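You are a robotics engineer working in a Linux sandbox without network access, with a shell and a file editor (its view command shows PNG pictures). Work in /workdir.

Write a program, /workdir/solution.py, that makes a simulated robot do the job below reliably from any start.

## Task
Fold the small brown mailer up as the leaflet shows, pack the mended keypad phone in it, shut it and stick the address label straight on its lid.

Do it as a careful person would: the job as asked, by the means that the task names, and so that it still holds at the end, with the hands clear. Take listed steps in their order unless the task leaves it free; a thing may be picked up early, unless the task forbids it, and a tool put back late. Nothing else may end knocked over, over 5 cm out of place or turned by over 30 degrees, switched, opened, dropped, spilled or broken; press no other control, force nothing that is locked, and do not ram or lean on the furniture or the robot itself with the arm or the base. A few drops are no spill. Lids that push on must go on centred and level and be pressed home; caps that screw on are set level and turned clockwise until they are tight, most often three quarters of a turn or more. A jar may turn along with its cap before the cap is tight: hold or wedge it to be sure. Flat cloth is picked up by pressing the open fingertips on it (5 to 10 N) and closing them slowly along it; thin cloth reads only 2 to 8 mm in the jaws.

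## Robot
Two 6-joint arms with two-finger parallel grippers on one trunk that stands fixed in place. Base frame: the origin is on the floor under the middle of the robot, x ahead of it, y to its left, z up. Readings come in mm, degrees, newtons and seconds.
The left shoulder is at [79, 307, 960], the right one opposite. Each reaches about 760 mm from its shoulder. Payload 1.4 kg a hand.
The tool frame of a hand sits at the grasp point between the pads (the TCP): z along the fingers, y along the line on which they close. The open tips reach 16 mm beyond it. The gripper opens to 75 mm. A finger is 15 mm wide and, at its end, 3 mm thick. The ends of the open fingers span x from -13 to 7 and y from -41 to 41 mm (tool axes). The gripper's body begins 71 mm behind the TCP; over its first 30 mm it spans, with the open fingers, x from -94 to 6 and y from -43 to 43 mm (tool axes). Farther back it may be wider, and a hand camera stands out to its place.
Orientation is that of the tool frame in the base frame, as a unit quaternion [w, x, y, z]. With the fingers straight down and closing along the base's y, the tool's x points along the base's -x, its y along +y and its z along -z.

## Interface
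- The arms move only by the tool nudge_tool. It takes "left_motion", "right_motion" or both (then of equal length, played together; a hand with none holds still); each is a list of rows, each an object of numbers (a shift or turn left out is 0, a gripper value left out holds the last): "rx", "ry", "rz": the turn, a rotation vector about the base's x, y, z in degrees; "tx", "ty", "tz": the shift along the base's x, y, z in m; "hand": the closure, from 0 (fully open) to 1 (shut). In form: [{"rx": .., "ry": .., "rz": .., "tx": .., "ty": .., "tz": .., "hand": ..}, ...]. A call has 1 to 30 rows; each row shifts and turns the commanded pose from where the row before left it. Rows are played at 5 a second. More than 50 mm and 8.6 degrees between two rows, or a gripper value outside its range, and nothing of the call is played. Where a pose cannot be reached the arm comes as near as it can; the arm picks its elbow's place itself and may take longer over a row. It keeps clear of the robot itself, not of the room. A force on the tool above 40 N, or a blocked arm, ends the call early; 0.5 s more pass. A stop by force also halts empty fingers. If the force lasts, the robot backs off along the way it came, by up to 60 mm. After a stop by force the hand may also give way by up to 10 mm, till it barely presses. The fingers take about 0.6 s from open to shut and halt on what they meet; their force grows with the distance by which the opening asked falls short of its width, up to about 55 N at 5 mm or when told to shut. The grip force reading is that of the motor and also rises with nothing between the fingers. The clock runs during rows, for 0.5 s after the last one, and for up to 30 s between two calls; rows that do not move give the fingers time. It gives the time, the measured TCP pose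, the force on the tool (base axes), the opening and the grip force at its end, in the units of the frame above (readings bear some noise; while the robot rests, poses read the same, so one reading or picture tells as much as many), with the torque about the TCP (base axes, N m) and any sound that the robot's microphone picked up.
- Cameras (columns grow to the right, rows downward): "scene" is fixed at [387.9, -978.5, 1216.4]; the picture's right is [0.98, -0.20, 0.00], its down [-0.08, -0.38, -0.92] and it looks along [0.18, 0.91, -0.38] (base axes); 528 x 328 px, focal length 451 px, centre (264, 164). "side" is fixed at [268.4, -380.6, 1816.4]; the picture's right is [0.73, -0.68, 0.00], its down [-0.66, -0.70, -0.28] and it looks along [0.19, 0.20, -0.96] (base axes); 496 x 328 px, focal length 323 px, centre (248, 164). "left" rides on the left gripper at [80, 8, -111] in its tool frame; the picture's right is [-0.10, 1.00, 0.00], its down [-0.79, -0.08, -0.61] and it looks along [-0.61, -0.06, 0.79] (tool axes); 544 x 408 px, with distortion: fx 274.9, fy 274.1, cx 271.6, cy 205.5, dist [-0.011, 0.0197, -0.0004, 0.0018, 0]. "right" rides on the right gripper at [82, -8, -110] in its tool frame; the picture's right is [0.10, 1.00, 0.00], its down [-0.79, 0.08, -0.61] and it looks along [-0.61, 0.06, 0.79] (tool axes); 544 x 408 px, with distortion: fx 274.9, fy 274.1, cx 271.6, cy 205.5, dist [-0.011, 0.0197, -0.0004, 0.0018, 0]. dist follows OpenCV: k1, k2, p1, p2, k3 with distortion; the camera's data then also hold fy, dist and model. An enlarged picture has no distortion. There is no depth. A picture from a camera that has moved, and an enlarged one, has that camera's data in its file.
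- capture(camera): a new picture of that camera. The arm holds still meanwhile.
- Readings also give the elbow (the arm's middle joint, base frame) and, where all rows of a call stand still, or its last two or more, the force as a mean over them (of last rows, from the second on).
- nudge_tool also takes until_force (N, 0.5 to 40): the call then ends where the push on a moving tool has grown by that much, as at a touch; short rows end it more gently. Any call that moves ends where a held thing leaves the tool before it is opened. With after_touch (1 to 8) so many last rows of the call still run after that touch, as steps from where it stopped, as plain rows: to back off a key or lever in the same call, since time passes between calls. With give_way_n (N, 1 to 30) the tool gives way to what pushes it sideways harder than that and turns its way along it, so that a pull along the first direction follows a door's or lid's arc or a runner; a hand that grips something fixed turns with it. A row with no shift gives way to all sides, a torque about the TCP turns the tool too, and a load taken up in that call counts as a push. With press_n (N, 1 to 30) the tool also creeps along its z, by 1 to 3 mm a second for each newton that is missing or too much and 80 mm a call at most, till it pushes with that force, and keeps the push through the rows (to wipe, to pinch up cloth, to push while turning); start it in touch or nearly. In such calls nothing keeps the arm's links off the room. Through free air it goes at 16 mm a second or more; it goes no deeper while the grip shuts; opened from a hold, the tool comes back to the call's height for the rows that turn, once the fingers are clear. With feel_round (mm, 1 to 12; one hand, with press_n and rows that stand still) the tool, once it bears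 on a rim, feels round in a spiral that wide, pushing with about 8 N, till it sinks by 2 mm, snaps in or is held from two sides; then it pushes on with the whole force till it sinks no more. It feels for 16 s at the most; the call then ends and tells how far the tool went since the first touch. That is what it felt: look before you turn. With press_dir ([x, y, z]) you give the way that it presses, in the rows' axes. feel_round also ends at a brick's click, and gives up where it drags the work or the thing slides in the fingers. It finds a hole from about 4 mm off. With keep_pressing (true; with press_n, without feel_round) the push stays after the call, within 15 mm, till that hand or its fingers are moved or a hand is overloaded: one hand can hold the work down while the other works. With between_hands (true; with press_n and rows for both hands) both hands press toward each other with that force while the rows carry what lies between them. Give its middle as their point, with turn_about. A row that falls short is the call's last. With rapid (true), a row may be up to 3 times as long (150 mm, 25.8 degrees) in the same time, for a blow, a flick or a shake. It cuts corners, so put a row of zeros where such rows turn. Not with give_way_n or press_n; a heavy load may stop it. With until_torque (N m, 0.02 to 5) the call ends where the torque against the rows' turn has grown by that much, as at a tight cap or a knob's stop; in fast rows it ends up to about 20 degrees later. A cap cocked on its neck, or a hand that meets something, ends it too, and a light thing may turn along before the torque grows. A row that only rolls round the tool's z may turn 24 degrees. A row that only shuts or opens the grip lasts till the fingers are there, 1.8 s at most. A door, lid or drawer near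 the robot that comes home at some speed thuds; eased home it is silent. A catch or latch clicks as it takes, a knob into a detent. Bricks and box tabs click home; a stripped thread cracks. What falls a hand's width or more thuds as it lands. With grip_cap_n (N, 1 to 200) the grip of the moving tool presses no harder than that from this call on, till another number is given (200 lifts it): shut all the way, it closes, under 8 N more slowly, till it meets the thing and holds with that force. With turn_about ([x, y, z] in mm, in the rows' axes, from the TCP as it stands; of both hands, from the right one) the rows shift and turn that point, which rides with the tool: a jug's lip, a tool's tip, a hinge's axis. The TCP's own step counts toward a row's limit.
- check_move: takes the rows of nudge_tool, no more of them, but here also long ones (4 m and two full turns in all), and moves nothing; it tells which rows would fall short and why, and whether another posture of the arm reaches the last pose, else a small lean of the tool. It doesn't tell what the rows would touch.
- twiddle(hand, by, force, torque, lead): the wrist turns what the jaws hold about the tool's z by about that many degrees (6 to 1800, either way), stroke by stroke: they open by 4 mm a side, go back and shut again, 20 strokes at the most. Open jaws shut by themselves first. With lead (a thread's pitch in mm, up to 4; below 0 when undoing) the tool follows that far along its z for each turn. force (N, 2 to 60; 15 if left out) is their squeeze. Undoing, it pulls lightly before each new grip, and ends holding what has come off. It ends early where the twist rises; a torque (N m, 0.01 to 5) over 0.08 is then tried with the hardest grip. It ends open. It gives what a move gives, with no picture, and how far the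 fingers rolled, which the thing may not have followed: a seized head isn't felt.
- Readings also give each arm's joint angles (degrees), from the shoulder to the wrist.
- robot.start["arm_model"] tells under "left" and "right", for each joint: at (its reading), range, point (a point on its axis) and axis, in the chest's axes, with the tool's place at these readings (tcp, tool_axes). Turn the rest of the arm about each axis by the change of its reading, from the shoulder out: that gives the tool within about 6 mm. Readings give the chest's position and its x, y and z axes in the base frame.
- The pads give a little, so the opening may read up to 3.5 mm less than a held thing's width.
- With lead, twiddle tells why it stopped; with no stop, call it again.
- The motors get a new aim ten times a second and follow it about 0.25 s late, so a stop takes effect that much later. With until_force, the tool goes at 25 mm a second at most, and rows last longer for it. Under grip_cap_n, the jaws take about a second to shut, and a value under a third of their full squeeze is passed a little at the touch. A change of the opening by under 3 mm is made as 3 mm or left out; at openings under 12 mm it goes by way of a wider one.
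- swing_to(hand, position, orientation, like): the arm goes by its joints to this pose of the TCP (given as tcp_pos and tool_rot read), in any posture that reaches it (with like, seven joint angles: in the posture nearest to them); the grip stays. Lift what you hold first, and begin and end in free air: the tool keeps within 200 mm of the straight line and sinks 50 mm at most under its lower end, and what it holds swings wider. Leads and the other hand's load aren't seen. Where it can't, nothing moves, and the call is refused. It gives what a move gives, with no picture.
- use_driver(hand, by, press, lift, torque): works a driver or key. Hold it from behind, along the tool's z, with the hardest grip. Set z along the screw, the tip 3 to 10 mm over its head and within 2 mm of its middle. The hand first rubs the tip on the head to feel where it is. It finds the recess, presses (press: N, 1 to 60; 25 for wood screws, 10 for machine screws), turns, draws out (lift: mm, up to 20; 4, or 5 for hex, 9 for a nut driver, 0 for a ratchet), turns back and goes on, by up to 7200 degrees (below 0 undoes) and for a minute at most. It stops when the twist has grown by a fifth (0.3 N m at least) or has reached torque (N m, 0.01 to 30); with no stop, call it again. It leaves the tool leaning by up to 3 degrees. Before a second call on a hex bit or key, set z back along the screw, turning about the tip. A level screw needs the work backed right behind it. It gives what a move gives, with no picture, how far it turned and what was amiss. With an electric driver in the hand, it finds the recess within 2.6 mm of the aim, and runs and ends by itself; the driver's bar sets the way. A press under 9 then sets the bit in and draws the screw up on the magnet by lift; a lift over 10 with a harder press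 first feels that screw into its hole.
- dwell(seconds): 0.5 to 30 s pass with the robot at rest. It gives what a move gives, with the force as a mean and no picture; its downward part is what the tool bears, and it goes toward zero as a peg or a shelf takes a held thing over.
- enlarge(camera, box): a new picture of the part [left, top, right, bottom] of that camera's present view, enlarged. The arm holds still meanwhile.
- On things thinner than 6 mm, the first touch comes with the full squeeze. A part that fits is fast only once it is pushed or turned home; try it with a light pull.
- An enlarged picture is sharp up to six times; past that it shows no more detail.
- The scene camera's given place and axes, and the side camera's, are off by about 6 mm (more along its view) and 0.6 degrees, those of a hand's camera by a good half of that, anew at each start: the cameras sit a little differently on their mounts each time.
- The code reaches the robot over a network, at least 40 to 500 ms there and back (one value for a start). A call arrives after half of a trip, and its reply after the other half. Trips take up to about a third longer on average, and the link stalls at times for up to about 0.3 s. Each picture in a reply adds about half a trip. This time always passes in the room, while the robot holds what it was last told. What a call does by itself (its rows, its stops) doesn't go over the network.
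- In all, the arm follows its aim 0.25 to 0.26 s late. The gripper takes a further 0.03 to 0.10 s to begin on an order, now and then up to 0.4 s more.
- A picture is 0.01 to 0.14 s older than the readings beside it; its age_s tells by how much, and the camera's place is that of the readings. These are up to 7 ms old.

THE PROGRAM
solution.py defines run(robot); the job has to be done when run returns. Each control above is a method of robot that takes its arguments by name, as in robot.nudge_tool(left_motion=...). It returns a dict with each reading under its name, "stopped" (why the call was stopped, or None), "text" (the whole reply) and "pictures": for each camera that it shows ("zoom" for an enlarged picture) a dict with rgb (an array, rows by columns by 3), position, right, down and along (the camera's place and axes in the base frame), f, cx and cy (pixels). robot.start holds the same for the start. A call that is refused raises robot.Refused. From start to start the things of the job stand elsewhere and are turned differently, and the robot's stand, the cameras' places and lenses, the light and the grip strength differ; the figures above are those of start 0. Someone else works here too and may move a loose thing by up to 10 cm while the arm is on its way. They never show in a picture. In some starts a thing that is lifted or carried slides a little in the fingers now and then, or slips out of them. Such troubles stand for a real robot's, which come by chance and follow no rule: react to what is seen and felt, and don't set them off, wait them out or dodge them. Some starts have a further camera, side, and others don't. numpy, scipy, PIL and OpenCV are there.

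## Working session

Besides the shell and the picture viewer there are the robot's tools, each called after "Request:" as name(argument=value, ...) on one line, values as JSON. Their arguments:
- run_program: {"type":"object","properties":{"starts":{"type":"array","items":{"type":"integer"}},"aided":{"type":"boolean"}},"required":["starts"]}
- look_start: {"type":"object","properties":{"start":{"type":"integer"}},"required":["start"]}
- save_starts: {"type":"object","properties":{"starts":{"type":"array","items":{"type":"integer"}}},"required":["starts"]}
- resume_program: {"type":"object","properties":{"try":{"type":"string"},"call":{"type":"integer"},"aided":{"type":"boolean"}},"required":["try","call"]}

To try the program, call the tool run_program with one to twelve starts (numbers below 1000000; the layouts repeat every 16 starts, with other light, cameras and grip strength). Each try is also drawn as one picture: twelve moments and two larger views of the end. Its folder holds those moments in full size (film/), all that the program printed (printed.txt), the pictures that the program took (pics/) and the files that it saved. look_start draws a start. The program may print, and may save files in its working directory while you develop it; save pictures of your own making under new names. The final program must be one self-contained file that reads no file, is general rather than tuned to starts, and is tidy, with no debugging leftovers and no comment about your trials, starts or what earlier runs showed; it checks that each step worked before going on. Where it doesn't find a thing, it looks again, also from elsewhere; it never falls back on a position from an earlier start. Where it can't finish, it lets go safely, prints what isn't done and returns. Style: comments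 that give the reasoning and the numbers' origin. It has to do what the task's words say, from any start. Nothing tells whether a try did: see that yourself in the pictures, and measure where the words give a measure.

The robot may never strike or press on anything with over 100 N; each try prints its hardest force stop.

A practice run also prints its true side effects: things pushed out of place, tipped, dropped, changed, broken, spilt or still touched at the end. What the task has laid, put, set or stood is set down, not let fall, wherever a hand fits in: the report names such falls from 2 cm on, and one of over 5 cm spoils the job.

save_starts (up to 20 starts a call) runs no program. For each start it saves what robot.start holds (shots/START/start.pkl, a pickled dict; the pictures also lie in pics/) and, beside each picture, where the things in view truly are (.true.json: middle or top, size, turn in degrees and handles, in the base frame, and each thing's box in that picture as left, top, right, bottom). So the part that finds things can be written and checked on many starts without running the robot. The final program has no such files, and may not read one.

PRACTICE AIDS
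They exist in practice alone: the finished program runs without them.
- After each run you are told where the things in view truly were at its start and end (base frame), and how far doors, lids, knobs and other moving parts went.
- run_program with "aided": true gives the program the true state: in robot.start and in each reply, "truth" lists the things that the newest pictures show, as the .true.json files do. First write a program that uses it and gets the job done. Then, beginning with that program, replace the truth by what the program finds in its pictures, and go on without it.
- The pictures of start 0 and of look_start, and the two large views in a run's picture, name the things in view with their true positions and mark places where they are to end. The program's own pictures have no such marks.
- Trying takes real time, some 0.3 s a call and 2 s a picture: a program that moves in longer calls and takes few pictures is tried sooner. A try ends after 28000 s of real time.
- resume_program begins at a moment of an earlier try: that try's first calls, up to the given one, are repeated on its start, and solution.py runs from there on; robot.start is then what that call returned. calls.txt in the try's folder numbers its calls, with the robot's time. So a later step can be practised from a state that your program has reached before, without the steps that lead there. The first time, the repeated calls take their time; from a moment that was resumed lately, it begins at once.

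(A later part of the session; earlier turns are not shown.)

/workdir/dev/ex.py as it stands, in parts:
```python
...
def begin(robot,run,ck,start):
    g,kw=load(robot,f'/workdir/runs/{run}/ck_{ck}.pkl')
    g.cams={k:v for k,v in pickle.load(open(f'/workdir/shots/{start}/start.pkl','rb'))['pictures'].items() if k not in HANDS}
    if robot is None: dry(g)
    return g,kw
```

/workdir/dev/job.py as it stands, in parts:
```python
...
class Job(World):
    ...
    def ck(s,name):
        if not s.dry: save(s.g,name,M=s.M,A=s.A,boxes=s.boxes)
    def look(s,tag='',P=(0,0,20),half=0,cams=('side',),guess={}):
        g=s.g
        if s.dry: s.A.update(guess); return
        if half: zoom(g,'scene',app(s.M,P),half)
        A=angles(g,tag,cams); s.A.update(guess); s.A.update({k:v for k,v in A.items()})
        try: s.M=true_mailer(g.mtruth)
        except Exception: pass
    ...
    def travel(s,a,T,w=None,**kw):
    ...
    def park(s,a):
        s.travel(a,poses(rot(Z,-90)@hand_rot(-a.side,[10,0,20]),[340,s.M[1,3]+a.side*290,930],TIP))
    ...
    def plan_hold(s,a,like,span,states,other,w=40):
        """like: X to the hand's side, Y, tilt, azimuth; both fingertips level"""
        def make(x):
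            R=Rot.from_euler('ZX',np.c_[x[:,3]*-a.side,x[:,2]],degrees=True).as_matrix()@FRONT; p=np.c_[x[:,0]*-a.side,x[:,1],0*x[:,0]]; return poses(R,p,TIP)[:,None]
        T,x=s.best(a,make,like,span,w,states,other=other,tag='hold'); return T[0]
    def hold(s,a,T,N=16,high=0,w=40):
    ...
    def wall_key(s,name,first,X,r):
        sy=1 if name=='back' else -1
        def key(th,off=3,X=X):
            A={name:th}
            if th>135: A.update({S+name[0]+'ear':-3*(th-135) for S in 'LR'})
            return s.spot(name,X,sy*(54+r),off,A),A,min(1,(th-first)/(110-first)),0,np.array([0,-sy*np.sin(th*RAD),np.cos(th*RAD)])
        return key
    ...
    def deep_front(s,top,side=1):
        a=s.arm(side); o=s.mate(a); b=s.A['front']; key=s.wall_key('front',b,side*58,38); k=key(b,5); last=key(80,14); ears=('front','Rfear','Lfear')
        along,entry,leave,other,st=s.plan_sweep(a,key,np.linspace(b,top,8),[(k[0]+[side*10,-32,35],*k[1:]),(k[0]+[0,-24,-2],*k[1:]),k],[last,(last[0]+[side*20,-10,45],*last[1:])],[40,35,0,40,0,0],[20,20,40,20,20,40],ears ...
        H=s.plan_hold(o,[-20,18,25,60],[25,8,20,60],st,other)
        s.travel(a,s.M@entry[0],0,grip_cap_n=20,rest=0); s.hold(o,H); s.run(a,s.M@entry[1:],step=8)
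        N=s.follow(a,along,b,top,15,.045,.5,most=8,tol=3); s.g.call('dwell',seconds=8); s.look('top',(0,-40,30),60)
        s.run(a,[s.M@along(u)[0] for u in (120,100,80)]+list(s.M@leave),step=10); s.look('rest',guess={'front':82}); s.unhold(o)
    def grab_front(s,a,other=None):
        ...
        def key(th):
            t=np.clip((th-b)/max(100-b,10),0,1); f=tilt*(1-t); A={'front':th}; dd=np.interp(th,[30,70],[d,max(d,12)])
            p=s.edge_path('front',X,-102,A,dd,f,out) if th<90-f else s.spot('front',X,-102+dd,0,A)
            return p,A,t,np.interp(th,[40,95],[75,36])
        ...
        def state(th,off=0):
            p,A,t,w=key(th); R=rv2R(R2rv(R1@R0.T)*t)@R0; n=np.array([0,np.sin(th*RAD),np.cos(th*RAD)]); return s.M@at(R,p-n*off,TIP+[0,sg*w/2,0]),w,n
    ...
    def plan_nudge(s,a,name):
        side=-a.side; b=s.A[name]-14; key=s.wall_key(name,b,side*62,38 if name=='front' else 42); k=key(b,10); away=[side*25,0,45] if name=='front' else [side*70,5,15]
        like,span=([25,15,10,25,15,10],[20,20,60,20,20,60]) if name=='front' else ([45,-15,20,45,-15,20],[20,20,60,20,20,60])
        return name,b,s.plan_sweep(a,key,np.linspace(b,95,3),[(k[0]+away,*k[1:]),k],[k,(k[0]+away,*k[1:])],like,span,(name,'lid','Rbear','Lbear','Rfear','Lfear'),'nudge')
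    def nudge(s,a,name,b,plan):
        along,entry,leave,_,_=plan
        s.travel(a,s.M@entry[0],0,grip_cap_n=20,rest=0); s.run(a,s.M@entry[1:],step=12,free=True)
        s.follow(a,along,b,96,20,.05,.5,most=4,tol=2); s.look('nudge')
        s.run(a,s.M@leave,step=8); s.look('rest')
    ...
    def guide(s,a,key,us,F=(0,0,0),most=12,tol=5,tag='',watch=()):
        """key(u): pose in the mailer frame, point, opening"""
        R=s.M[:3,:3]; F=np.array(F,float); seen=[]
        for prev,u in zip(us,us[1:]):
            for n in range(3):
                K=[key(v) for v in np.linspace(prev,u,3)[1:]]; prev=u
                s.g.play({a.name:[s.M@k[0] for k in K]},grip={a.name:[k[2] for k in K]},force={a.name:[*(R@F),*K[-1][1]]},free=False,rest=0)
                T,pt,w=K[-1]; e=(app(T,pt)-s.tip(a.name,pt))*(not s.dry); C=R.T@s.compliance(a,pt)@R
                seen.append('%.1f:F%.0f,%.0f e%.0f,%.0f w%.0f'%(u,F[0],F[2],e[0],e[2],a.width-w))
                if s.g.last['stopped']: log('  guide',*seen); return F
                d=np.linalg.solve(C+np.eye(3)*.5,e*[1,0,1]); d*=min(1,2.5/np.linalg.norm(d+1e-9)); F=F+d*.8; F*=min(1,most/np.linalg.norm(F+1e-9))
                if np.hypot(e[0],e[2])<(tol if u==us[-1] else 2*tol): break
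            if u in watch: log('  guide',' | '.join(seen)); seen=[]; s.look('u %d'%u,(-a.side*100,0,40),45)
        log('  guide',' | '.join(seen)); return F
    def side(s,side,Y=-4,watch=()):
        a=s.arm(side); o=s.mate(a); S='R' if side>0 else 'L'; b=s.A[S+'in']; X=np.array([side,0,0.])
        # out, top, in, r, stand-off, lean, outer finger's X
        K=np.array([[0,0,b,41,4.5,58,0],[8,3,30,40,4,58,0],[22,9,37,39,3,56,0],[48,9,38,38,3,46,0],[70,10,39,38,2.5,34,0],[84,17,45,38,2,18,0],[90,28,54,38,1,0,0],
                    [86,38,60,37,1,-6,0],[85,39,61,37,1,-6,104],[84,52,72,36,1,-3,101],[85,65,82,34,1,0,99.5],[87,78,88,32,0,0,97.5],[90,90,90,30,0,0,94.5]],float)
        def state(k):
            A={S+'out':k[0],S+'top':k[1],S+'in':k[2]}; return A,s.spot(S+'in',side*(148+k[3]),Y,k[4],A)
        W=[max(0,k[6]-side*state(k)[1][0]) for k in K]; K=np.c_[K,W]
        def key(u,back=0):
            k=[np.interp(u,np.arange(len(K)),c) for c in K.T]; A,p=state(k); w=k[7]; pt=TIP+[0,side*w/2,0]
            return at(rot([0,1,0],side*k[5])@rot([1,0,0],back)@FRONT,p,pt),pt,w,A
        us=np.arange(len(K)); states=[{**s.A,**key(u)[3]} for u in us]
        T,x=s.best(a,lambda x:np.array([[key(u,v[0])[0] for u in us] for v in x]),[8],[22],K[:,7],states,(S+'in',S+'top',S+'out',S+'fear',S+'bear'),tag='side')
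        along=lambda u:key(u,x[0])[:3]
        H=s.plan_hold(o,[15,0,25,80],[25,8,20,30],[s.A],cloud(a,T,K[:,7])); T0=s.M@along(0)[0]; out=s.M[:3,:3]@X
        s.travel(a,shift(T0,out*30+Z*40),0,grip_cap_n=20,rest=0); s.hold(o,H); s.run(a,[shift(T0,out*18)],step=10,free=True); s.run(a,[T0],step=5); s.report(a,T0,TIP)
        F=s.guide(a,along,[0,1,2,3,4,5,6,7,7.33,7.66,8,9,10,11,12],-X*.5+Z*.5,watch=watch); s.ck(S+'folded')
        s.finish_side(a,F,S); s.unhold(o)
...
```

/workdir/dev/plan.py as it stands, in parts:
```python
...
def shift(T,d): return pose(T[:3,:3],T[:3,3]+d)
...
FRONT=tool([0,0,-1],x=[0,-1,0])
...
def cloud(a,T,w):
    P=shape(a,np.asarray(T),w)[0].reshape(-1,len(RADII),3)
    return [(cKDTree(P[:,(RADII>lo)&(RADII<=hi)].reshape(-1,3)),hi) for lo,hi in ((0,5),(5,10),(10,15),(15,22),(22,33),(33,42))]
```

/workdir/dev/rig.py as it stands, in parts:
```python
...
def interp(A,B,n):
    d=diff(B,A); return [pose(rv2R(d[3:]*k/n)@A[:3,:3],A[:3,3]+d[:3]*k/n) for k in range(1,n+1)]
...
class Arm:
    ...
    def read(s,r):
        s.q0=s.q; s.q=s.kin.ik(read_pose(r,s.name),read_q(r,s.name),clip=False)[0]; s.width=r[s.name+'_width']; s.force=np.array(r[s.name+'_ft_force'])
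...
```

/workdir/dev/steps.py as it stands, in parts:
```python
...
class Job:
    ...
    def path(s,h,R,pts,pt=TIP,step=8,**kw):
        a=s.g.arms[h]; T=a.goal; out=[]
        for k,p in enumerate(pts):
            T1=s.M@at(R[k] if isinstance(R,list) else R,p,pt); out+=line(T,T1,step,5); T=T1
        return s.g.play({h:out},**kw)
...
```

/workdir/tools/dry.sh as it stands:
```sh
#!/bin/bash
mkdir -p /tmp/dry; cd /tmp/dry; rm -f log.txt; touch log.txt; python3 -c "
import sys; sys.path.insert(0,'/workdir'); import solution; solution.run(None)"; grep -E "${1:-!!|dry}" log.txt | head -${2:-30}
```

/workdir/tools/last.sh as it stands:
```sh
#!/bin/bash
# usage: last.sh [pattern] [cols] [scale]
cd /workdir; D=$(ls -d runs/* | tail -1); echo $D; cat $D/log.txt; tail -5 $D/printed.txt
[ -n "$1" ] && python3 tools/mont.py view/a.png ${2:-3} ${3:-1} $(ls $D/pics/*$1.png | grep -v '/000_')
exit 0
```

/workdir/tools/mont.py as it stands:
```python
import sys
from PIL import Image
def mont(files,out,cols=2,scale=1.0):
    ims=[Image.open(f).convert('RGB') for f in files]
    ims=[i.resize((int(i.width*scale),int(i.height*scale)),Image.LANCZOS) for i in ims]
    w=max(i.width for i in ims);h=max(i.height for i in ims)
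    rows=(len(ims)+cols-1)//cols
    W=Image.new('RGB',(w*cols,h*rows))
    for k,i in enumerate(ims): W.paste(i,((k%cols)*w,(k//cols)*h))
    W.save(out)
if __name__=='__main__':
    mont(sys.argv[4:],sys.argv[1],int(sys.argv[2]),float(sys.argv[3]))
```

```bash
cd /workdir; tools/last.sh zoom 4 0.7 | grep -v plan | cut -c1-330
```

```text
runs/040_start10
  !! travel left {'Lwing': -6, 'lid': -1, 'tuck': 0}
  drag left [19.2 44.   0.4] want [10.7 44.1  0. ] [ 3.4 -2.7  3.4]
  drag right [-4.3 43.   0.4] want [-5.1 39.5  0. ] [-3.9 -5.   6.6]
   [dragged #232] ([391.0, 24.0, 742.0], -76.0, 0) Lin=19 Lwing=-1 Rin=23 Rwing=-1 | seen 11
  hold [ 1.9 19.5  2.5] want [ 0.  23.3  0. ] [-2.8  1.7 21.5] [  2.1  -0.5 -18.4]
  follow  47>38(1.2N e9 p10 f-0.7) 62>69(3.6N e-5 p5 f0.8) 77>85(3.3N e-5 p4 f0.8) 92>96(2.9N e-3 p3 f1.1) 107>110(3.0N e-2 p3 f1.7) 122>120(3.3N e1 p3 f1.2) 137>133(4.3N e2 p3 f2.0) 141>134(5.1N e4 p3 f2.1) 141>134(6.4N e3 p4 f7.7) 141>136(7.5N e2 p5 f9.8)
   [top #250] ([391.0, 24.0, 741.0], -76.0, 0) Lfear=-12 Rfear=-12 Rin=23 Rwing=-1 back=63 front=140 | seen 12
   [rest #252] ([391.0, 24.0, 741.0], -76.0, 0) Lfear=-1 Rfear=-1 Rin=23 back=63 front=83 | seen 12
   [walls #256] ([390.0, 25.0, 741.0], -76.0, 0) Lfear=-1 Lin=19 Lwing=-1 Rfear=-1 Rin=23 Rwing=-1 | seen 11
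== checkpoint walls call 256 t 390.2
  hold [-22.3  -0.1   2.1] want [-20.7  -0.3   0. ] [-1.3  1.1 21.1] [  1.2  -1.2 -17.2]
  follow  34>33(0.7N e-0 p2 f0.1) 76>51(1.0N e17 p6 f5.4) 118>98(3.4N e6 p16 f6.6) 152>181(5.0N e-11 p30 f8.1)
   [Rbear #267] ([397.0, 34.0, 741.0], -69.0, 0) Lfear=-1 Rbear=118 Rfear=-1 Rin=23 Rwing=55 back=82 front=83 lid=2 | seen 12
   [rest #269] ([397.0, 34.0, 741.0], -69.0, 0) Lfear=-1 Rbear=60 Rfear=-1 Rin=23 Rwing=27 back=83 front=83 | seen 12
  follow  33>17(0.7N e12 p2 f0.5) 75>14(2.7N e31 p26 f8.6) 75>23(4.8N e28 p19 f10.7) 75>113(5.0N e-29 p5 f0.1) 117>141(3.3N e-17 p2 f0.6) 152>159(1.6N e-6 p5 f0.1)
   [Rfear #279] ([400.0, 39.0, 741.0], -66.0, 0) Lfear=-1 Rbear=60 Rfear=172 Rin=23 back=71 front=75 | seen 12
   [rest #281] ([400.0, 39.0, 741.0], -66.0, 0) Lfear=-1 Rbear=60 Rfear=90 Rin=23 Rwing=21 back=68 front=75 | seen 12
  hold [21.6 -0.9  1.9] want [21.4 -0.6 -0. ] [-1.  -1.6 19.7] [  0.4   0.9 -13.7]
  follow  34>33(0.7N e-1 p1 f0.5) 76>79(0.9N e-2 p1 f2.0) 118>119(0.8N e-2 p3 f2.5) 152>156(0.7N e-2 p5 f1.0)
   [Lbear #295] ([399.0, 39.0, 741.0], -66.0, 0) Lbear=158 Lfear=-1 Lwing=-1 Rbear=60 Rfear=90 back=71 front=75 | seen 12
   [rest #297] ([400.0, 39.0, 741.0], -66.0, 0) Lbear=81 Lfear=-1 Lin=19 Lwing=-1 Rbear=60 Rfear=90 back=71 front=75 | seen 12
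  follow  33>23(0.7N e4 p11 f0.4) 75>91(1.9N e-11 p5 f0.8) 117>116(0.5N e1 p3 f1.5) 152>153(1.1N e-1 p4 f1.0)
   [Lfear #305] ([400.0, 39.0, 741.0], -66.0, 0) Lbear=81 Lfear=155 Lin=19 Rbear=60 Rfear=90 back=71 front=80 | seen 12
   [rest #307] ([400.0, 39.0, 741.0], -66.0, 0) Lbear=81 Lfear=80 Lin=19 Lwing=-1 Rbear=60 Rfear=90 back=71 front=80 | seen 12
   [end #314] ([400.0, 39.0, 741.0], -66.0, 0) Lbear=81 Lfear=80 Lin=19 Lwing=-1 Rfear=90 Rin=23 tuck=-1 | seen 11
== checkpoint ears call 314 t 485.8
  !! travel left {'trunk': -18, 'reach': 17, 'tuck': 25}
  hold [38.8  1.3  3.8] want [40.   1.1  0. ] [-4.9 -4.3 19.6] [  1.3   1.2 -15.5]
  at [-188.4   -3.2    5.9] want [-188.7   -4.     6.2] [ 0.7  1.8 -1.9]
  guide 1.0:F0,0 e-1,1 w0 | 2.0:F-0,1 e0,1 w0 | 3.0:F-0,1 e-7,-9 w0 | 3.0:F-1,-0 e-1,-2 w0 | 4.0:F-1,-1 e-2,-5 w0
   [u 4 #327] ([400.0, 39.0, 741.0], -66.0, 0) Lbear=81 Lfear=81 Lin=48 Lout=59 Ltop=11 Lwing=-1 Rbear=60 Rfear=90 back=71 front=79 | seen 12
  guide 5.0:F-1,-2 e-5,-2 w0 | 6.0:F-1,-2 e2,1 w0
   [u 6 #331] ([400.0, 39.0, 741.0], -66.0, 0) Lbear=83 Lfear=85 Lin=83 Lout=74 Ltop=13 Lwing=-1 Rbear=60 Rfear=90 back=71 front=79 | seen 12
  guide 7.0:F-1,-2 e4,1 w0 | 7.3:F-1,-2 e-2,1 w-0 | 7.7:F-1,-1 e-3,0 w-0 | 8.0:F-1,-1 e2,6 w0
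   [u 8 #337] ([400.0, 39.0, 741.0], -66.0, 0) Lbear=70 Lfear=80 Lin=54 Lout=34 Lwing=-1 Rbear=60 Rfear=90 back=72 front=79 | seen 12
  guide 9.0:F-1,0 e5,0 w0 | 10.0:F-1,0 e0,-1 w0
   [u 10 #341] ([400.0, 39.0, 741.0], -66.0, 0) Lbear=70 Lfear=79 Lin=54 Lout=34 Lwing=-1 Rbear=60 Rfear=90 back=68 front=81 | seen 12
  guide 11.0:F-1,-0 e-2,-1 w-0 | 12.0:F-1,-1 e-1,1 w-1
   [u 12 #345] ([400.0, 39.0, 741.0], -66.0, 0) Lbear=70 Lfear=77 Lin=54 Lout=34 Lwing=-1 Rbear=60 Rfear=90 back=66 front=80 | seen 12
  guide 
== checkpoint Lfolded call 345 t 521.2
  w 0.0
   [squeezed #347] ([400.0, 39.0, 741.0], -66.0, 0) Lbear=70 Lfear=77 Lin=54 Lout=34 Lwing=-1 Rbear=60 Rfear=90 back=66 front=80 | seen 12
   [pressed #349] ([400.0, 39.0, 741.0], -66.0, 0) Lbear=70 Lfear=77 Lin=54 Lout=34 Lwing=-1 Rbear=60 Rfear=90 back=66 front=80 | seen 12
   [free #353] ([400.0, 39.0, 741.0], -66.0, 0) Lbear=63 Lfear=70 Lin=54 Lout=33 Lwing=-1 Rbear=60 Rfear=90 back=66 front=79 | seen 12
   [end #360] ([400.0, 39.0, 741.0], -66.0, 0) Lbear=63 Lfear=70 Lin=54 Lout=33 Lwing=-1 Rfear=90 Rin=23 tuck=-1 | seen 11
== checkpoint side1 call 360 t 537.5
```

View /workdir/view/a.png

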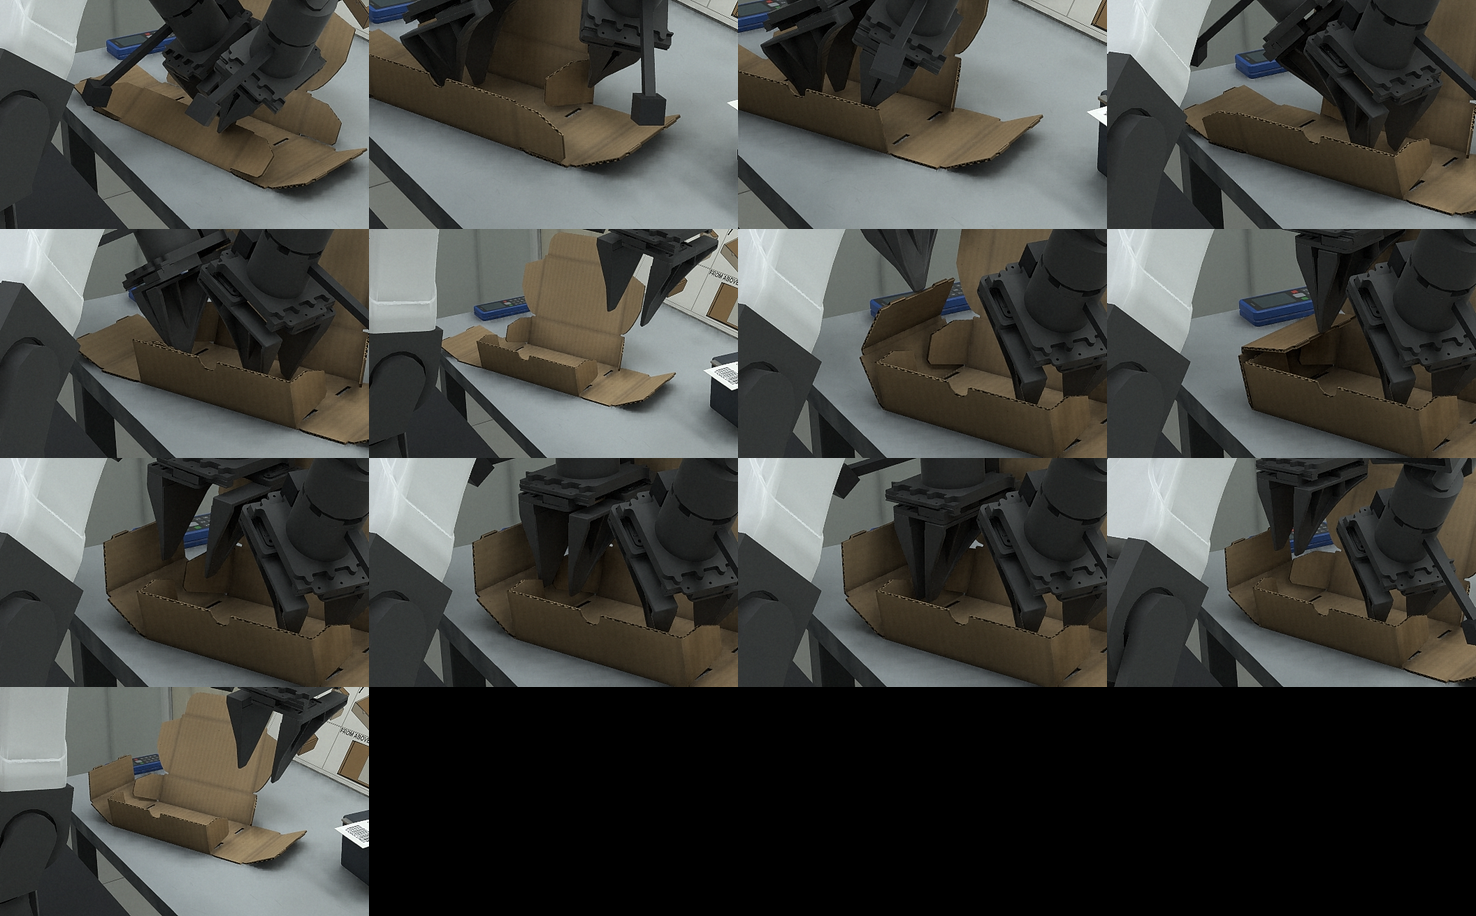

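```bash
cd /workdir; python3 - <<'E'
p='dev/job.py'; t=open(p).read()
a=t.index("        K=np.array([[0,0,b,41"); b=t.index("        def state(k):")
t=t[:a]+'''        K=np.array([[0,0,b,41,4.5,58,0],[8,3,30,38,4,58,0],[24,9,36,32,3,56,0],[50,9,38,22,3,50,0],[78,9,38,13,3,42,0],[95,16,42,12,2,30,0],[100,42,48,14,2,12,0],
                    [92,42,52,28,1,-6,0],[86,45,56,28,1,-6,104],[86,54,70,28,1,-3,101],[86,66,82,28,1,0,99.5],[87,78,88,28,0,0,97.5],[90,90,90,28,0,0,94.5]],float)
'''+t[b:]
t=t.replace("us=np.arange(len(K)); states","us=np.arange(len(K)); log(np.array([state(k)[1] for k in K]).T); states")
t=t.replace("def side(s,side,Y=-4,watch=()):","def side(s,side,Y=-4,watch=(),nudge=()):")
t=t.replace("""        s.travel(a,shift(T0,out*30+Z*40),0,grip_cap_n=20,rest=0); s.hold(o,H);""","""        s.hold(o,H)
        for n in nudge: s.nudge(a,*s.plan_nudge(a,n))
        s.travel(a,shift(T0,out*30+Z*40),0,grip_cap_n=20,rest=0);""")
t=t.replace("H=s.plan_hold(o,[15,0,25,80],[25,8,20,30],[s.A],cloud(a,T,K[:,7]))","H=s.plan_hold(o,[15,-8,25,80],[25,8,20,30],[s.A,{**s.A,'back':97}],cloud(a,T,K[:,7]),30)")
t=t.replace("        s.hold(o,H)\n        for n in nudge","        s.hold(o,H,w=30)\n        for n in nudge")
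open(p,'w').write(t)
E
cat > solution.py <<'E'
import sys; sys.path.insert(0,'/workdir/dev')
from job import *
def run(robot):
    g,kw=begin(robot,'040_start10','ears',10); j=Job(g,**kw); j.A['Rwing']=21
    j.side(-1,watch=(4,5,6,7,8,9,10,12),nudge=('back',)); j.park(g.left); j.park(g.right); j.look('end',(0,0,40),80,cams=('side','left','right')); j.ck('side1')
E
time tools/dry.sh 'plan|!!|room|aim|\['
```

```text
[[-188.7 -179.7 -158.4 -129.2  -99.6  -77.2  -64.8  -58.4  -63.7  -65.5  -71.7  -79.1  -84.5]
 [  -4.    -4.    -4.    -4.    -4.    -4.    -4.    -4.    -4.    -4.    -4.    -4.    -4. ]
 [   6.2   27.3   50.1   63.7   65.7   61.4   51.1   51.1   50.7   39.    28.5   21.9   18.5]]
  plan side left [0] {'tuck': -9, 'trunk': -9, 'lid': -4}
  plan hold right [32 -6 45 61] {'front': 0, 'tuck': 0, 'Rfear': 0}
  hold [29.1 -3.4  6.1] want [31.7 -6.2 -0. ] [0. 0. 0.] [  1.1   1.4 -18.2]
  plan nudge left [ 65 -21  29  51 -16  11] {'Lwing': -8, 'phone': 6, 'back': 8}
  !! travel left {'trunk': -18, 'phone': 10, 'reach': 23}
  at [-189.2   -3.2    6.6] want [-188.7   -4.     6.2] [0. 0. 0.]
real	0m5.364s
user	0m5.279s
sys	0m0.146s
```

```bash
cd /workdir; python3 - <<'E'
p='dev/job.py'; t=open(p).read()
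t=t.replace("""        def key(u,back=0):
            k=[np.interp(u,np.arange(len(K)),c) for c in K.T]; A,p=state(k); w=k[7]; pt=TIP+[0,side*w/2,0]
            return at(rot([0,1,0],side*k[5])@rot([1,0,0],back)@FRONT,p,pt),pt,w,A""","""        def key(u,x=(0,0,0)):
            k=[np.interp(u,np.arange(len(K)),c) for c in K.T]; A,p=state(k); w=k[7]; pt=TIP+[0,side*w/2,0]; f=np.interp(u,[2,6],[1,0])
            return at(rot([0,1,0],side*k[5])@rot([1,0,0],x[0]*f+x[2]*(1-f))@rot(Z,side*x[1]*f)@FRONT,p,pt),pt,w,A""")
t=t.replace("key(u,v[0])[0] for u in us] for v in x]),[8],[22],","key(u,v)[0] for u in us] for v in x]),[0,0,10],[20,25,15],").replace("along=lambda u:key(u,x[0])[:3]","along=lambda u:key(u,x)[:3]")
t=t.replace(" log(np.array([state(k)[1] for k in K]).T);","")
t=t.replace("H=s.plan_hold(o,[15,-8,25,80],[25,8,20,30]","H=s.plan_hold(o,[20,-4,25,60],[25,10,25,60]")
t=t.replace("""([45,-15,20,45,-15,20],[20,20,60,20,20,60])""","""([50,-15,0,50,-15,0],[20,25,80,20,25,80])""").replace("key=s.wall_key(name,b,side*62,38 if name=='front' else 42)","key=s.wall_key(name,b,side*(62 if name=='front' else 70),38 if name=='front' else 34)").replace("else [side*70,5,15]","else [side*60,0,0]")
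open(p,'w').write(t)
E
time tools/dry.sh 'plan|!!|room|aim|\['
```

```text
  plan side left [-11  24  11] {'Lout': 9, 'Ltop': 9, 'Lin': 9}
  plan hold right [33 -4 43 51] {'tuck': 1, 'front': 1, 'Rfear': 1}
  hold [30.5  1.3  7.1] want [32.8 -3.9  0. ] [0. 0. 0.] [  1.1   1.4 -17.7]
  plan nudge left [ 63   0   4  56 -24  54] {'Lwing': -5, 'phone': -3, 'Lbear': 9}
  !! travel left {'phone': -3, 'reach': 17, 'tuck': 18}
  !! travel left {'trunk': -1, 'phone': 2, 'tuck': 19}
  at [-189.4   -3.6    5.8] want [-188.7   -4.     6.2] [0. 0. 0.]
  dry #332 gap 6 (70,61) margins 40 60 [ 34.9  36.5  95.   48.4 103.   55.6] [ 33.5  39.7 114.7  -9.9  62.1 -28.7]
  dry #333 gap 13 (70,61) margins 41 60 [ 34.2  35.   97.4  47.4 103.   55. ] [ 33.5  39.7 114.7  -9.9  62.1 -28.7]
  dry #334 gap 21 (70,61) margins 42 60 [ 33.6  33.6  99.6  46.4 103.   54.3] [ 33.5  39.7 114.7  -9.9  62.1 -28.7]
real	0m5.162s
user	0m5.241s
sys	0m0.118s
```

Request:
resume_program(try="040_start10", call=314, aided=true)

```text
start 10: the program ran to its end; ended at 568 s after 73 calls; force stops 0; side effects: none; picture: runs/041_start10/film.png
truly, at the start (base frame, mm): small brown mailer middle [401.0, 29.0, 741.0], turned -82.0 degrees; mended keypad phone middle [525.0, 246.0, 748.0], turned -43.0 degrees; small brown mailer inside top [405.0, 29.0, 743.0], turned -82.0 degrees; address label middle [524.0, -251.0, 815.0], turned -97.0 degrees; small brown mailer left inner wall middle [376.0, 199.0, 741.0], turned to 0.0 degrees (shut 90.0, open 0.0); small brown mailer left wall top middle [380.0, 172.0, 741.0], turned to 0.0 degrees (shut 90.0, open 0.0); label feeder middle [562.0, -256.0, 777.0], turned -97.0 degrees; small brown mailer left front ear middle [309.0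, 130.0, 741.0], turned to -0.0 degrees (shut 90.0, open 0.0); small brown mailer left outer wall middle [384.0, 145.0, 741.0], turned to 0.0 degrees (shut 90.0, open 0.0); small brown mailer right inner wall middle [425.0, -141.0, 741.0], turned to 0.0 degrees (shut 90.0, open 0.0); small brown mailer right front ear middle [341.0, -94.0, 741.0], turned to -0.0 degrees (shut 90.0, open 0.0); small brown mailer right wall top middle [421.0, -115.0, 741.0], turned to 0.0 degrees (shut 90.0, open 0.0); small brown mailer left back ear middle [461.0, 151.0, 741.0], turned to 0.0 degrees (shut 90.0, open 0.0)
truly, at the end (base frame, mm): small brown mailer middle [403.0, 37.0, 741.0], turned -68.0 degrees; mended keypad phone middle [448.0, 310.0, 748.0], turned 0.0 degrees; small brown mailer inside top [407.0, 38.0, 743.0], turned -68.0 degrees; address label middle [524.0, -251.0, 815.0], turned -97.0 degrees; small brown mailer left lid wing middle [435.0, 157.0, 841.0], turned to 0.2 degrees (shut 90.0, open 0.0); small brown mailer left inner wall middle [352.0, 161.0, 783.0], turned to 17.9 degrees (shut 90.0, open 0.0); small brown mailer left wall top middle [350.0, 166.0, 757.0], turned to 72.6 degrees (shut 90.0, open 0.0); small brown mailer right inner wall middle [468.0, -120.0, 751.0], turned to 23.8 degrees (shut 90.0, open 0.0); small brown mailer right front ear middle [403.0, -61.0, 770.0], turned to 90.3 degrees (shut 90.0, open 0.0); small brown mailer left back ear middle [401.0, 136.0, 768.0], turned to 81.6 degrees (shut 90.0, open 0.0); small brown mailer left outer wall middle [359.0, 145.0, 747.0], turned to 14.3 degrees (shut 90.0, open 0.0); label feeder middle [562.0, -256.0, 777.0], turned -97.0 degrees; small brown mailer right wall top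 middle [459.0, -97.0, 742.0], turned to 0.5 degrees (shut 90.0, open 0.0); small brown mailer left front ear middle [333.0, 109.0, 770.0], turned to 80.6 degrees (shut 90.0, open 0.0); small brown mailer right outer wall middle [448.0, -72.0, 742.0], turned to 0.0 degrees (shut 90.0, open 0.0); small brown mailer right lid wing middle [504.0, -28.0, 843.0], turned to 21.0 degrees (shut 90.0, open 0.0)
truly, parts that move: small brown mailer left inner wall turns from 90 (shut) to 0 (open) degrees: 0 at the start, 0 to 47.6 on the way, 17.9 at the end; small brown mailer left wall top turns from 90 (shut) to 0 (open) degrees: 0 at the start, -0.9 to 123.3 on the way, 72.6 at the end; small brown mailer left front ear turns from 90 (shut) to 0 (open) degrees: -0 at the start, -12.5 to 155.4 on the way, 80.6 at the end; small brown mailer left outer wall turns from 90 (shut) to 0 (open) degrees: 0 at the start, -0.8 to 93.7 on the way, 14.3 at the end; small brown mailer right inner wall turns from 90 (shut) to 0 (open) degrees: 0 at the start, 0 to 23.9 on the way, 23.8 at the end; small brown mailer right front ear turns from 90 (shut) to 0 (open) degrees: -0 at the start, -12.5 to 172 on the way, 90.3 at the end; small brown mailer right wall top turns from 90 (shut) to 0 (open) degrees: 0 at the start, 0 to 0.6 on the way, 0.5 at the end; small brown mailer left back ear turns from 90 (shut) to 0 (open) degrees: 0 at the start, -0.5 to 158 on the way, 81.6 at the end
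```

```bash
cd /workdir; tools/last.sh zoom 4 0.7 | grep -v plan | sed 's/ | seen.*//; s/Rbear=[0-9]* Rfear=[0-9]*//' | cut -c1-330
```

```text
runs/041_start10
  hold [33.4 -2.5  3.9] want [32.8 -3.9  0. ] [-6.2 -5.3 21.9] [  1.3   1.5 -16.2]
  !! travel left {'phone': -3, 'reach': 17, 'tuck': 18}
  follow  77>78(1.5N e-1 p2 f1.8) 96>87(2.2N e6 p1 f3.2) 96>89(3.5N e4 p1 f3.9) 96>89(4.0N e4 p1 f4.6) 96>89(4.0N e4 p1 f4.5) 96>90(4.0N e4 p1 f4.5) 96>90(4.0N e4 p1 f4.5)
   [nudge #327] ([400.0, 39.0, 741.0], -65.0, 0) Lbear=81 Lfear=80  back=92 front=77
   [rest #329] ([400.0, 39.0, 741.0], -65.0, 0) Lbear=81 Lin=19  back=83 front=77
  !! travel left {'trunk': -1, 'phone': 3, 'tuck': 18}
  at [-192.4   -1.8    7.8] want [-188.8   -0.7    6.2] [-0.1  6.6 -1.7]
  guide 1.0:F0,0 e1,-2 w0 | 2.0:F2,-0 e1,1 w0 | 3.0:F2,-0 e-2,-3 w0 | 4.0:F1,-1 e-3,-4 w0
   [u 4 #338] ([400.0, 39.0, 741.0], -65.0, 0) Lbear=87 Lfear=86 Lin=33 Lout=80 Ltop=7  back=81 front=77
  guide 5.0:F1,-1 e7,-2 w0
   [u 5 #341] ([401.0, 39.0, 741.0], -66.0, 0) Lbear=90 Lfear=90 Lin=35 Lout=90 Ltop=9 Lwing=3  back=80 front=77
  guide 6.0:F3,-3 e-9,-5 w0 | 6.0:F2,-4 e-8,-4 w0
   [u 6 #345] ([404.0, 38.0, 741.0], -68.0, 0) Lbear=99 Lfear=97 Lin=45 Lout=91 Ltop=44  back=79 front=77
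  guide 7.0:F1,-4 e-18,3 w0 | 7.0:F-0,-3 e-6,1 w0
   [u 7 #349] ([404.0, 38.0, 741.0], -68.0, 0) Lbear=86 Lfear=86 Lin=47 Lout=78 Ltop=57  back=79 front=77
  guide 7.3:F-1,-2 e-0,-0 w-0 | 7.7:F-1,-2 e-4,1 w0 | 8.0:F-1,-2 e4,1 w-0
   [u 8 #354] ([404.0, 39.0, 741.0], -68.0, 0) Lbear=81 Lfear=80 Lin=36 Lout=53 Ltop=51  back=79 front=77
  guide 9.0:F-1,-2 e26,1 w2 | 9.0:F1,-2 e14,-1 w-1 | 9.0:F2,-3 e12,-2 w-1
   [u 9 #359] ([404.0, 39.0, 741.0], -68.0, 0) Lbear=81 Lfear=86 Lin=36 Lout=46 Ltop=78  back=79 front=77
  guide 10.0:F4,-5 e14,-13 w1 | 10.0:F4,-6 e14,-13 w1 | 10.0:F5,-8 e15,-12 w1
   [u 10 #364] ([404.0, 39.0, 741.0], -68.0, 0) Lbear=79 Lfear=75 Lin=21 Lout=38 Ltop=93  back=80 front=79
  guide 11.0:F6,-10 e16,-17 w9 | 11.0:F6,-11 e33,6 w3 | 11.0:F7,-10 e34,6 w2 | 12.0:F8,-8 e34,2 w10 | 12.0:F9,-8 e33,2 w10 | 12.0:F10,-7 e34,2 w10
   [u 12 #372] ([405.0, 38.0, 741.0], -68.0, 0) Lbear=78 Lfear=63 Lin=5 Ltop=120  back=79 front=79
  guide 
== checkpoint Lfolded call 372 t 550.8
  w 19.8
   [squeezed #374] ([405.0, 38.0, 741.0], -68.0, 0) Lbear=78 Lfear=63 Lin=5 Ltop=120  back=79 front=79
   [pressed #376] ([405.0, 38.0, 741.0], -68.0, 0) Lbear=78 Lfear=63 Lin=1 Ltop=123  back=79 front=79
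   [free #380] ([405.0, 38.0, 741.0], -68.0, 0) Lbear=81 Lfear=80 Lin=17 Lout=14 Ltop=72  back=79 front=74
   [end #387] ([403.0, 37.0, 741.0], -68.0, 0) Lbear=81 Lfear=80 Lin=17 Lout=14 Ltop=72 Rfear=90 Rin=23 Rwing=21
== checkpoint side1 call 387 t 567.4
```

View /workdir/view/a.png

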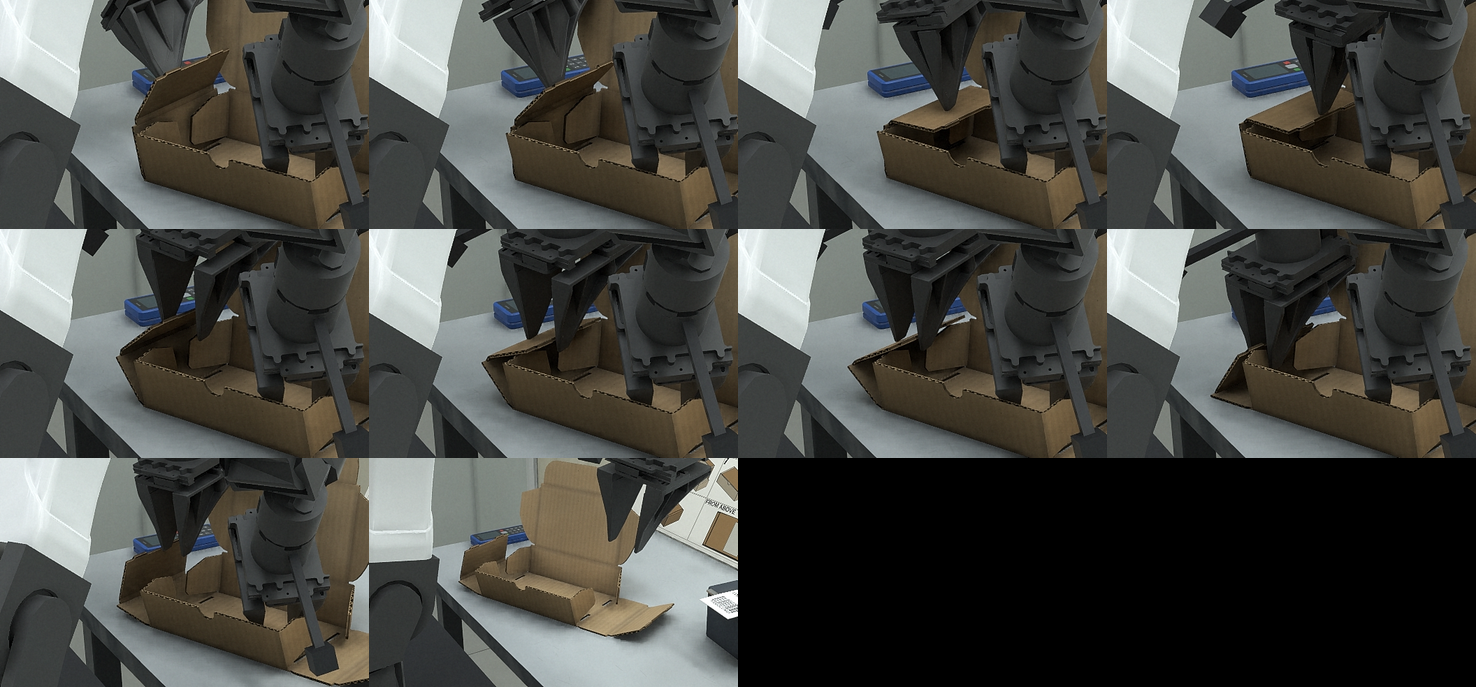

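```bash
cd /workdir; python3 - <<'E'
p='dev/job.py'; t=open(p).read()
a=t.index("        K=np.array([[0,0,b,41"); b=t.index("        def state(k):")
t=t[:a]+'''        K=np.array([[0,0,b,41,4.5,58,0],[8,3,30,38,4,58,0],[24,9,36,32,3,56,0],[50,9,38,23,2,52,52],[78,9,38,14,2,46,52],[95,16,42,13,1,38,52],[97,42,48,16,1,28,47],
                    [90,50,56,23,1,20,99],[87,60,70,27,1,12,99],[87,70,82,28,1,5,98],[88,80,88,28,0,0,97],[90,90,90,28,0,0,94.5]],float)
'''+t[b:]
t=t.replace("W=[max(0,k[6]-side*state(k)[1][0]) for k in K]","W=[k[6] if k[6]<80 else (k[6]-side*state(k)[1][0])/np.cos(k[5]*RAD) for k in K]")
t=t.replace("[0,1,2,3,4,5,6,7,7.33,7.66,8,9,10,11,12]","[0,1,2,2.33,2.66,3,4,5,5.5,6,7,8,9,10,11]").replace("f=np.interp(u,[2,6],[1,0])","f=np.interp(u,[1,5],[1,0])")
t=t.replace("F=F+d*.8;","F=F+d*.55;").replace("[s.A,{**s.A,'back':97}]","[s.A,{**s.A,'back':94,'front':94}]")
open(p,'w').write(t)
E
sed -i "s/watch=(4,5,6,7,8,9,10,12),nudge=('back',)/watch=(4,6,7,8,9,10,11),nudge=('back','front')/" solution.py
time tools/dry.sh 'plan|!!|room|aim|\['
```

```text
  plan side left [-11  23  10] {'Lout': 9, 'phone': 9, 'trunk': 9}
  plan hold right [43  3 36  1] {'other': 6, 'front': 6, 'Rfear': 11}
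  hold [40.5  7.3  5.5] want [42.7  2.9  0. ] [0. 0. 0.] [  1.2   0.7 -17.7]
  plan nudge left [ 63   0   4  56 -24  54] {'Lwing': -5, 'phone': -3, 'Lbear': 9}
  !! travel left {'phone': -3, 'reach': 17, 'tuck': 18}
  plan nudge left [ 25   6 -10  21  11  17] {'trunk': 12, 'Lfear': 15, 'front': 17}
  !! travel left {'trunk': -2, 'tuck': 25, 'lid': 25}
  at [-189.4   -3.6    5.8] want [-188.7   -4.     6.2] [0. 0. 0.]
  dry #343 gap 19 (84,84) margins 56 63 [ 30.3  31.9 111.1  31.7  98.6  51.4] [ 42.   39.1 112.4  -7.   98.4  17.7]
  dry #344 gap 20 (84,84) margins 57 63 [ 30.2  32.1 111.5  31.1  98.6  51.3] [ 42.   39.1 112.4  -7.   98.4  17.7]
  dry #345 gap 20 (84,84) margins 57 63 [ 30.2  32.1 111.5  31.1  98.6  51.3] [ 42.   39.1 112.4  -7.   98.4  17.7]
  dry #346 gap 20 (84,84) margins 57 63 [ 30.2  32.1 111.5  31.1  98.6  51.3] [ 42.   39.1 112.4  -7.   98.4  17.7]
  dry #347 gap 20 (84,84) margins 57 63 [ 30.2  32.1 111.5  31.1  98.6  51.3] [ 42.   39.1 112.4  -7.   98.4  17.7]
real	0m6.678s
user	0m6.195s
sys	0m0.207s
```

Request:
resume_program(try="040_start10", call=314, aided=true)

```text
start 10: the program ran to its end; ended at 575 s after 73 calls; force stops 0; side effects: none; picture: runs/042_start10/film.png
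truly, at the start (base frame, mm): small brown mailer middle [401.0, 29.0, 741.0], turned -82.0 degrees; mended keypad phone middle [525.0, 246.0, 748.0], turned -43.0 degrees; small brown mailer inside top [405.0, 29.0, 743.0], turned -82.0 degrees; address label middle [524.0, -251.0, 815.0], turned -97.0 degrees; small brown mailer left inner wall middle [376.0, 199.0, 741.0], turned to 0.0 degrees (shut 90.0, open 0.0); small brown mailer left wall top middle [380.0, 172.0, 741.0], turned to 0.0 degrees (shut 90.0, open 0.0); label feeder middle [562.0, -256.0, 777.0], turned -97.0 degrees; small brown mailer left front ear middle [309.0, 130.0, 741.0], turned to -0.0 degrees (shut 90.0, open 0.0); small brown mailer left outer wall middle [384.0, 145.0, 741.0], turned to 0.0 degrees (shut 90.0, open 0.0); small brown mailer right inner wall middle [425.0, -141.0, 741.0], turned to 0.0 degrees (shut 90.0, open 0.0); small brown mailer right front ear middle [341.0, -94.0, 741.0], turned to -0.0 degrees (shut 90.0, open 0.0); small brown mailer right wall top middle [421.0, -115.0, 741.0], turned to 0.0 degrees (shut 90.0, open 0.0); small brown mailer left back ear middle [461.0, 151.0, 741.0], turned to 0.0 degrees (shut 90.0, open 0.0)
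truly, at the end (base frame, mm): small brown mailer middle [423.0, 42.0, 741.0], turned -76.0 degrees; mended keypad phone middle [448.0, 310.0, 748.0], turned 0.0 degrees; small brown mailer inside top [427.0, 43.0, 743.0], turned -76.0 degrees; address label middle [524.0, -251.0, 815.0], turned -97.0 degrees; small brown mailer left wall top middle [393.0, 162.0, 783.0], turned to 34.1 degrees (shut 90.0, open 0.0); small brown mailer left lid wing middle [471.0, 156.0, 841.0], turned to -0.4 degrees (shut 90.0, open 0.0); small brown mailer right lid wing middle [512.0, -37.0, 843.0], turned to 21.0 degrees (shut 90.0, open 0.0); small brown mailer left inner wall middle [398.0, 141.0, 796.0], turned to 68.7 degrees (shut 90.0, open 0.0); small brown mailer right inner wall middle [464.0, -123.0, 752.0], turned to 23.8 degrees (shut 90.0, open 0.0); small brown mailer right front ear middle [411.0, -54.0, 767.0], turned to 90.1 degrees (shut 90.0, open 0.0); label feeder middle [562.0, -256.0, 777.0], turned -97.0 degrees; small brown mailer right wall top middle [458.0, -99.0, 742.0], turned to 0.5 degrees (shut 90.0, open 0.0); small brown mailer left outer wall middle [397.0, 147.0, 760.0], turned to 51.4 degrees (shut 90.0, open 0.0); small brown mailer left front ear middle [367.0, 124.0, 767.0], turned to 80.6 degrees (shut 90.0, open 0.0); small brown mailer left back ear middle [435.0, 141.0, 768.0], turned to 81.6 degrees (shut 90.0, open 0.0); small brown mailer right outer wall middle [451.0, -72.0, 742.0], turned to 0.9 degrees (shut 90.0, open 0.0)
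truly, parts that move: small brown mailer left inner wall turns from 90 (shut) to 0 (open) degrees: 0 at the start, 0 to 118.7 on the way, 68.7 at the end; small brown mailer left wall top turns from 90 (shut) to 0 (open) degrees: 0 at the start, -0.9 to 67 on the way, 34.1 at the end; small brown mailer left front ear turns from 90 (shut) to 0 (open) degrees: -0 at the start, -0 to 106.7 on the way, 80.6 at the end; small brown mailer left outer wall turns from 90 (shut) to 0 (open) degrees: 0 at the start, 0 to 93 on the way, 51.4 at the end; small brown mailer right inner wall turns from 90 (shut) to 0 (open) degrees: 0 at the start, 0 to 23.8 on the way, 23.8 at the end; small brown mailer right front ear turns from 90 (shut) to 0 (open) degrees: -0 at the start, -0 to 90.4 on the way, 90.1 at the end; small brown mailer right wall top turns from 90 (shut) to 0 (open) degrees: 0 at the start, 0 to 0.5 on the way, 0.5 at the end; small brown mailer left back ear turns from 90 (shut) to 0 (open) degrees: 0 at the start, 0 to 108.9 on the way, 81.6 at the end
```

```bash
cd /workdir; tools/last.sh zoom 4 0.7 | grep -v plan | sed 's/ | seen.*//; s/Rbear=[0-9]* Rfear=[0-9]*//' | cut -c1-330
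```

```text
runs/042_start10
  hold [39.8  3.3  3.3] want [42.7  2.9  0. ] [-5.8 -3.1 22.2] [  1.8   0.9 -16.8]
  !! travel left {'phone': -3, 'reach': 17, 'tuck': 18}
  follow  77>80(1.5N e-2 p1 f1.0) 96>86(2.0N e6 p2 f3.2) 96>87(3.2N e5 p1 f4.0) 96>90(4.0N e3 p1 f4.3) 96>91(4.0N e3 p1 f4.3) 96>91(4.0N e3 p1 f4.3) 96>91(4.0N e3 p1 f4.3)
   [nudge #327] ([400.0, 39.0, 741.0], -66.0, 0) Lbear=81 Lfear=80 Lwing=-1  back=92 front=80
   [rest #329] ([400.0, 39.0, 741.0], -66.0, 0) Lbear=81 Lin=19 Lwing=-1  back=83 front=80
  follow  86>74(1.5N e8 p2 f0.8) 96>87(3.7N e5 p3 f3.1) 96>87(4.0N e5 p4 f4.3) 96>88(4.0N e4 p4 f2.7) 96>88(4.0N e4 p4 f2.7) 96>88(4.0N e4 p4 f2.7) 96>88(4.0N e4 p4 f2.7)
   [nudge #339] ([404.0, 41.0, 741.0], -68.0, 0) Lbear=81 Lfear=80  Rwing=21 back=82 front=92
   [rest #341] ([404.0, 41.0, 741.0], -68.0, 0) Lfear=80  Rin=23 Rwing=21 back=82 front=81
  !! travel left {'trunk': -2, 'tuck': 26, 'lid': 27}
  at [-190.   -14.4    4.1] want [-188.1  -15.     6.2] [ 1.   7.  -2.1]
  guide 1.0:F0,0 e3,3 w0 | 2.0:F1,1 e2,1 w0 | 2.3:F1,1 e-1,-1 w-0 | 2.7:F1,1 e-2,-2 w-0 | 3.0:F1,1 e-0,-0 w0 | 4.0:F1,1 e-3,-3 w0
   [u 4 #352] ([404.0, 41.0, 741.0], -68.0, 0) Lbear=87 Lfear=87 Lin=31 Lout=81 Ltop=6  back=81 front=80
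  guide 5.0:F0,0 e-0,-3 w0 | 5.5:F1,-0 e-3,-4 w-0 | 6.0:F1,-1 e-5,-4 w-1
   [u 6 #357] ([404.0, 41.0, 741.0], -68.0, 0) Lbear=106 Lfear=105 Lin=45 Lout=92 Ltop=38  back=80 front=79
  guide 7.0:F1,-1 e-5,-3 w-1
   [u 7 #360] ([404.0, 41.0, 741.0], -68.0, 0) Lbear=96 Lfear=96 Lin=48 Lout=91 Ltop=48  back=80 front=79
  guide 8.0:F0,-1 e-3,-4 w-0
   [u 8 #363] ([404.0, 41.0, 741.0], -68.0, 0) Lbear=93 Lfear=93 Lin=51 Lout=89 Ltop=66  back=79 front=79
  guide 9.0:F0,-2 e-0,-5 w-1
   [u 9 #366] ([408.0, 40.0, 741.0], -70.0, 0) Lbear=88 Lfear=89 Lin=83 Lout=87 Ltop=66 Lwing=6  back=79 front=79
  guide 10.0:F1,-3 e-4,-6 w0
   [u 10 #369] ([414.0, 40.0, 741.0], -74.0, 0) Lbear=89 Lfear=89 Lin=97 Lout=88 Ltop=63  back=79 front=80
  note#372 stopped in row 2 (left hand): the held thing left the tool; the commanded pose is now the measured one
  guide 11.0:F1,-5 e-1,-7 w2 11.0:F1,-6 e-0,-7 w1 11.0:F1,-7 e1,4 w-1
== checkpoint Lfolded call 372 t 558.2
  w 8.5
   [squeezed #374] ([414.0, 40.0, 741.0], -74.0, 0) Lbear=90 Lfear=89 Lin=118 Lout=90 Ltop=60  back=81 front=81
   [pressed #376] ([414.0, 40.0, 741.0], -74.0, 0) Lbear=90 Lfear=89 Lin=118 Lout=90 Ltop=60  back=81 front=81
   [free #380] ([423.0, 42.0, 741.0], -76.0, 0) Lbear=81 Lfear=80 Lin=68 Lout=51 Ltop=34  back=79 front=81
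  note#381 right hand out of reach, approached as far as the arm can: row 6 (row 6: the arm would meet the other arm; short by 4.0 mm and 1.0 degrees)
   [end #387] ([423.0, 42.0, 741.0], -76.0, 0) Lbear=81 Lfear=80 Lin=68 Lout=51 Ltop=34 Rfear=90 Rin=23 Rwing=21
== checkpoint side1 call 387 t 573.9
```

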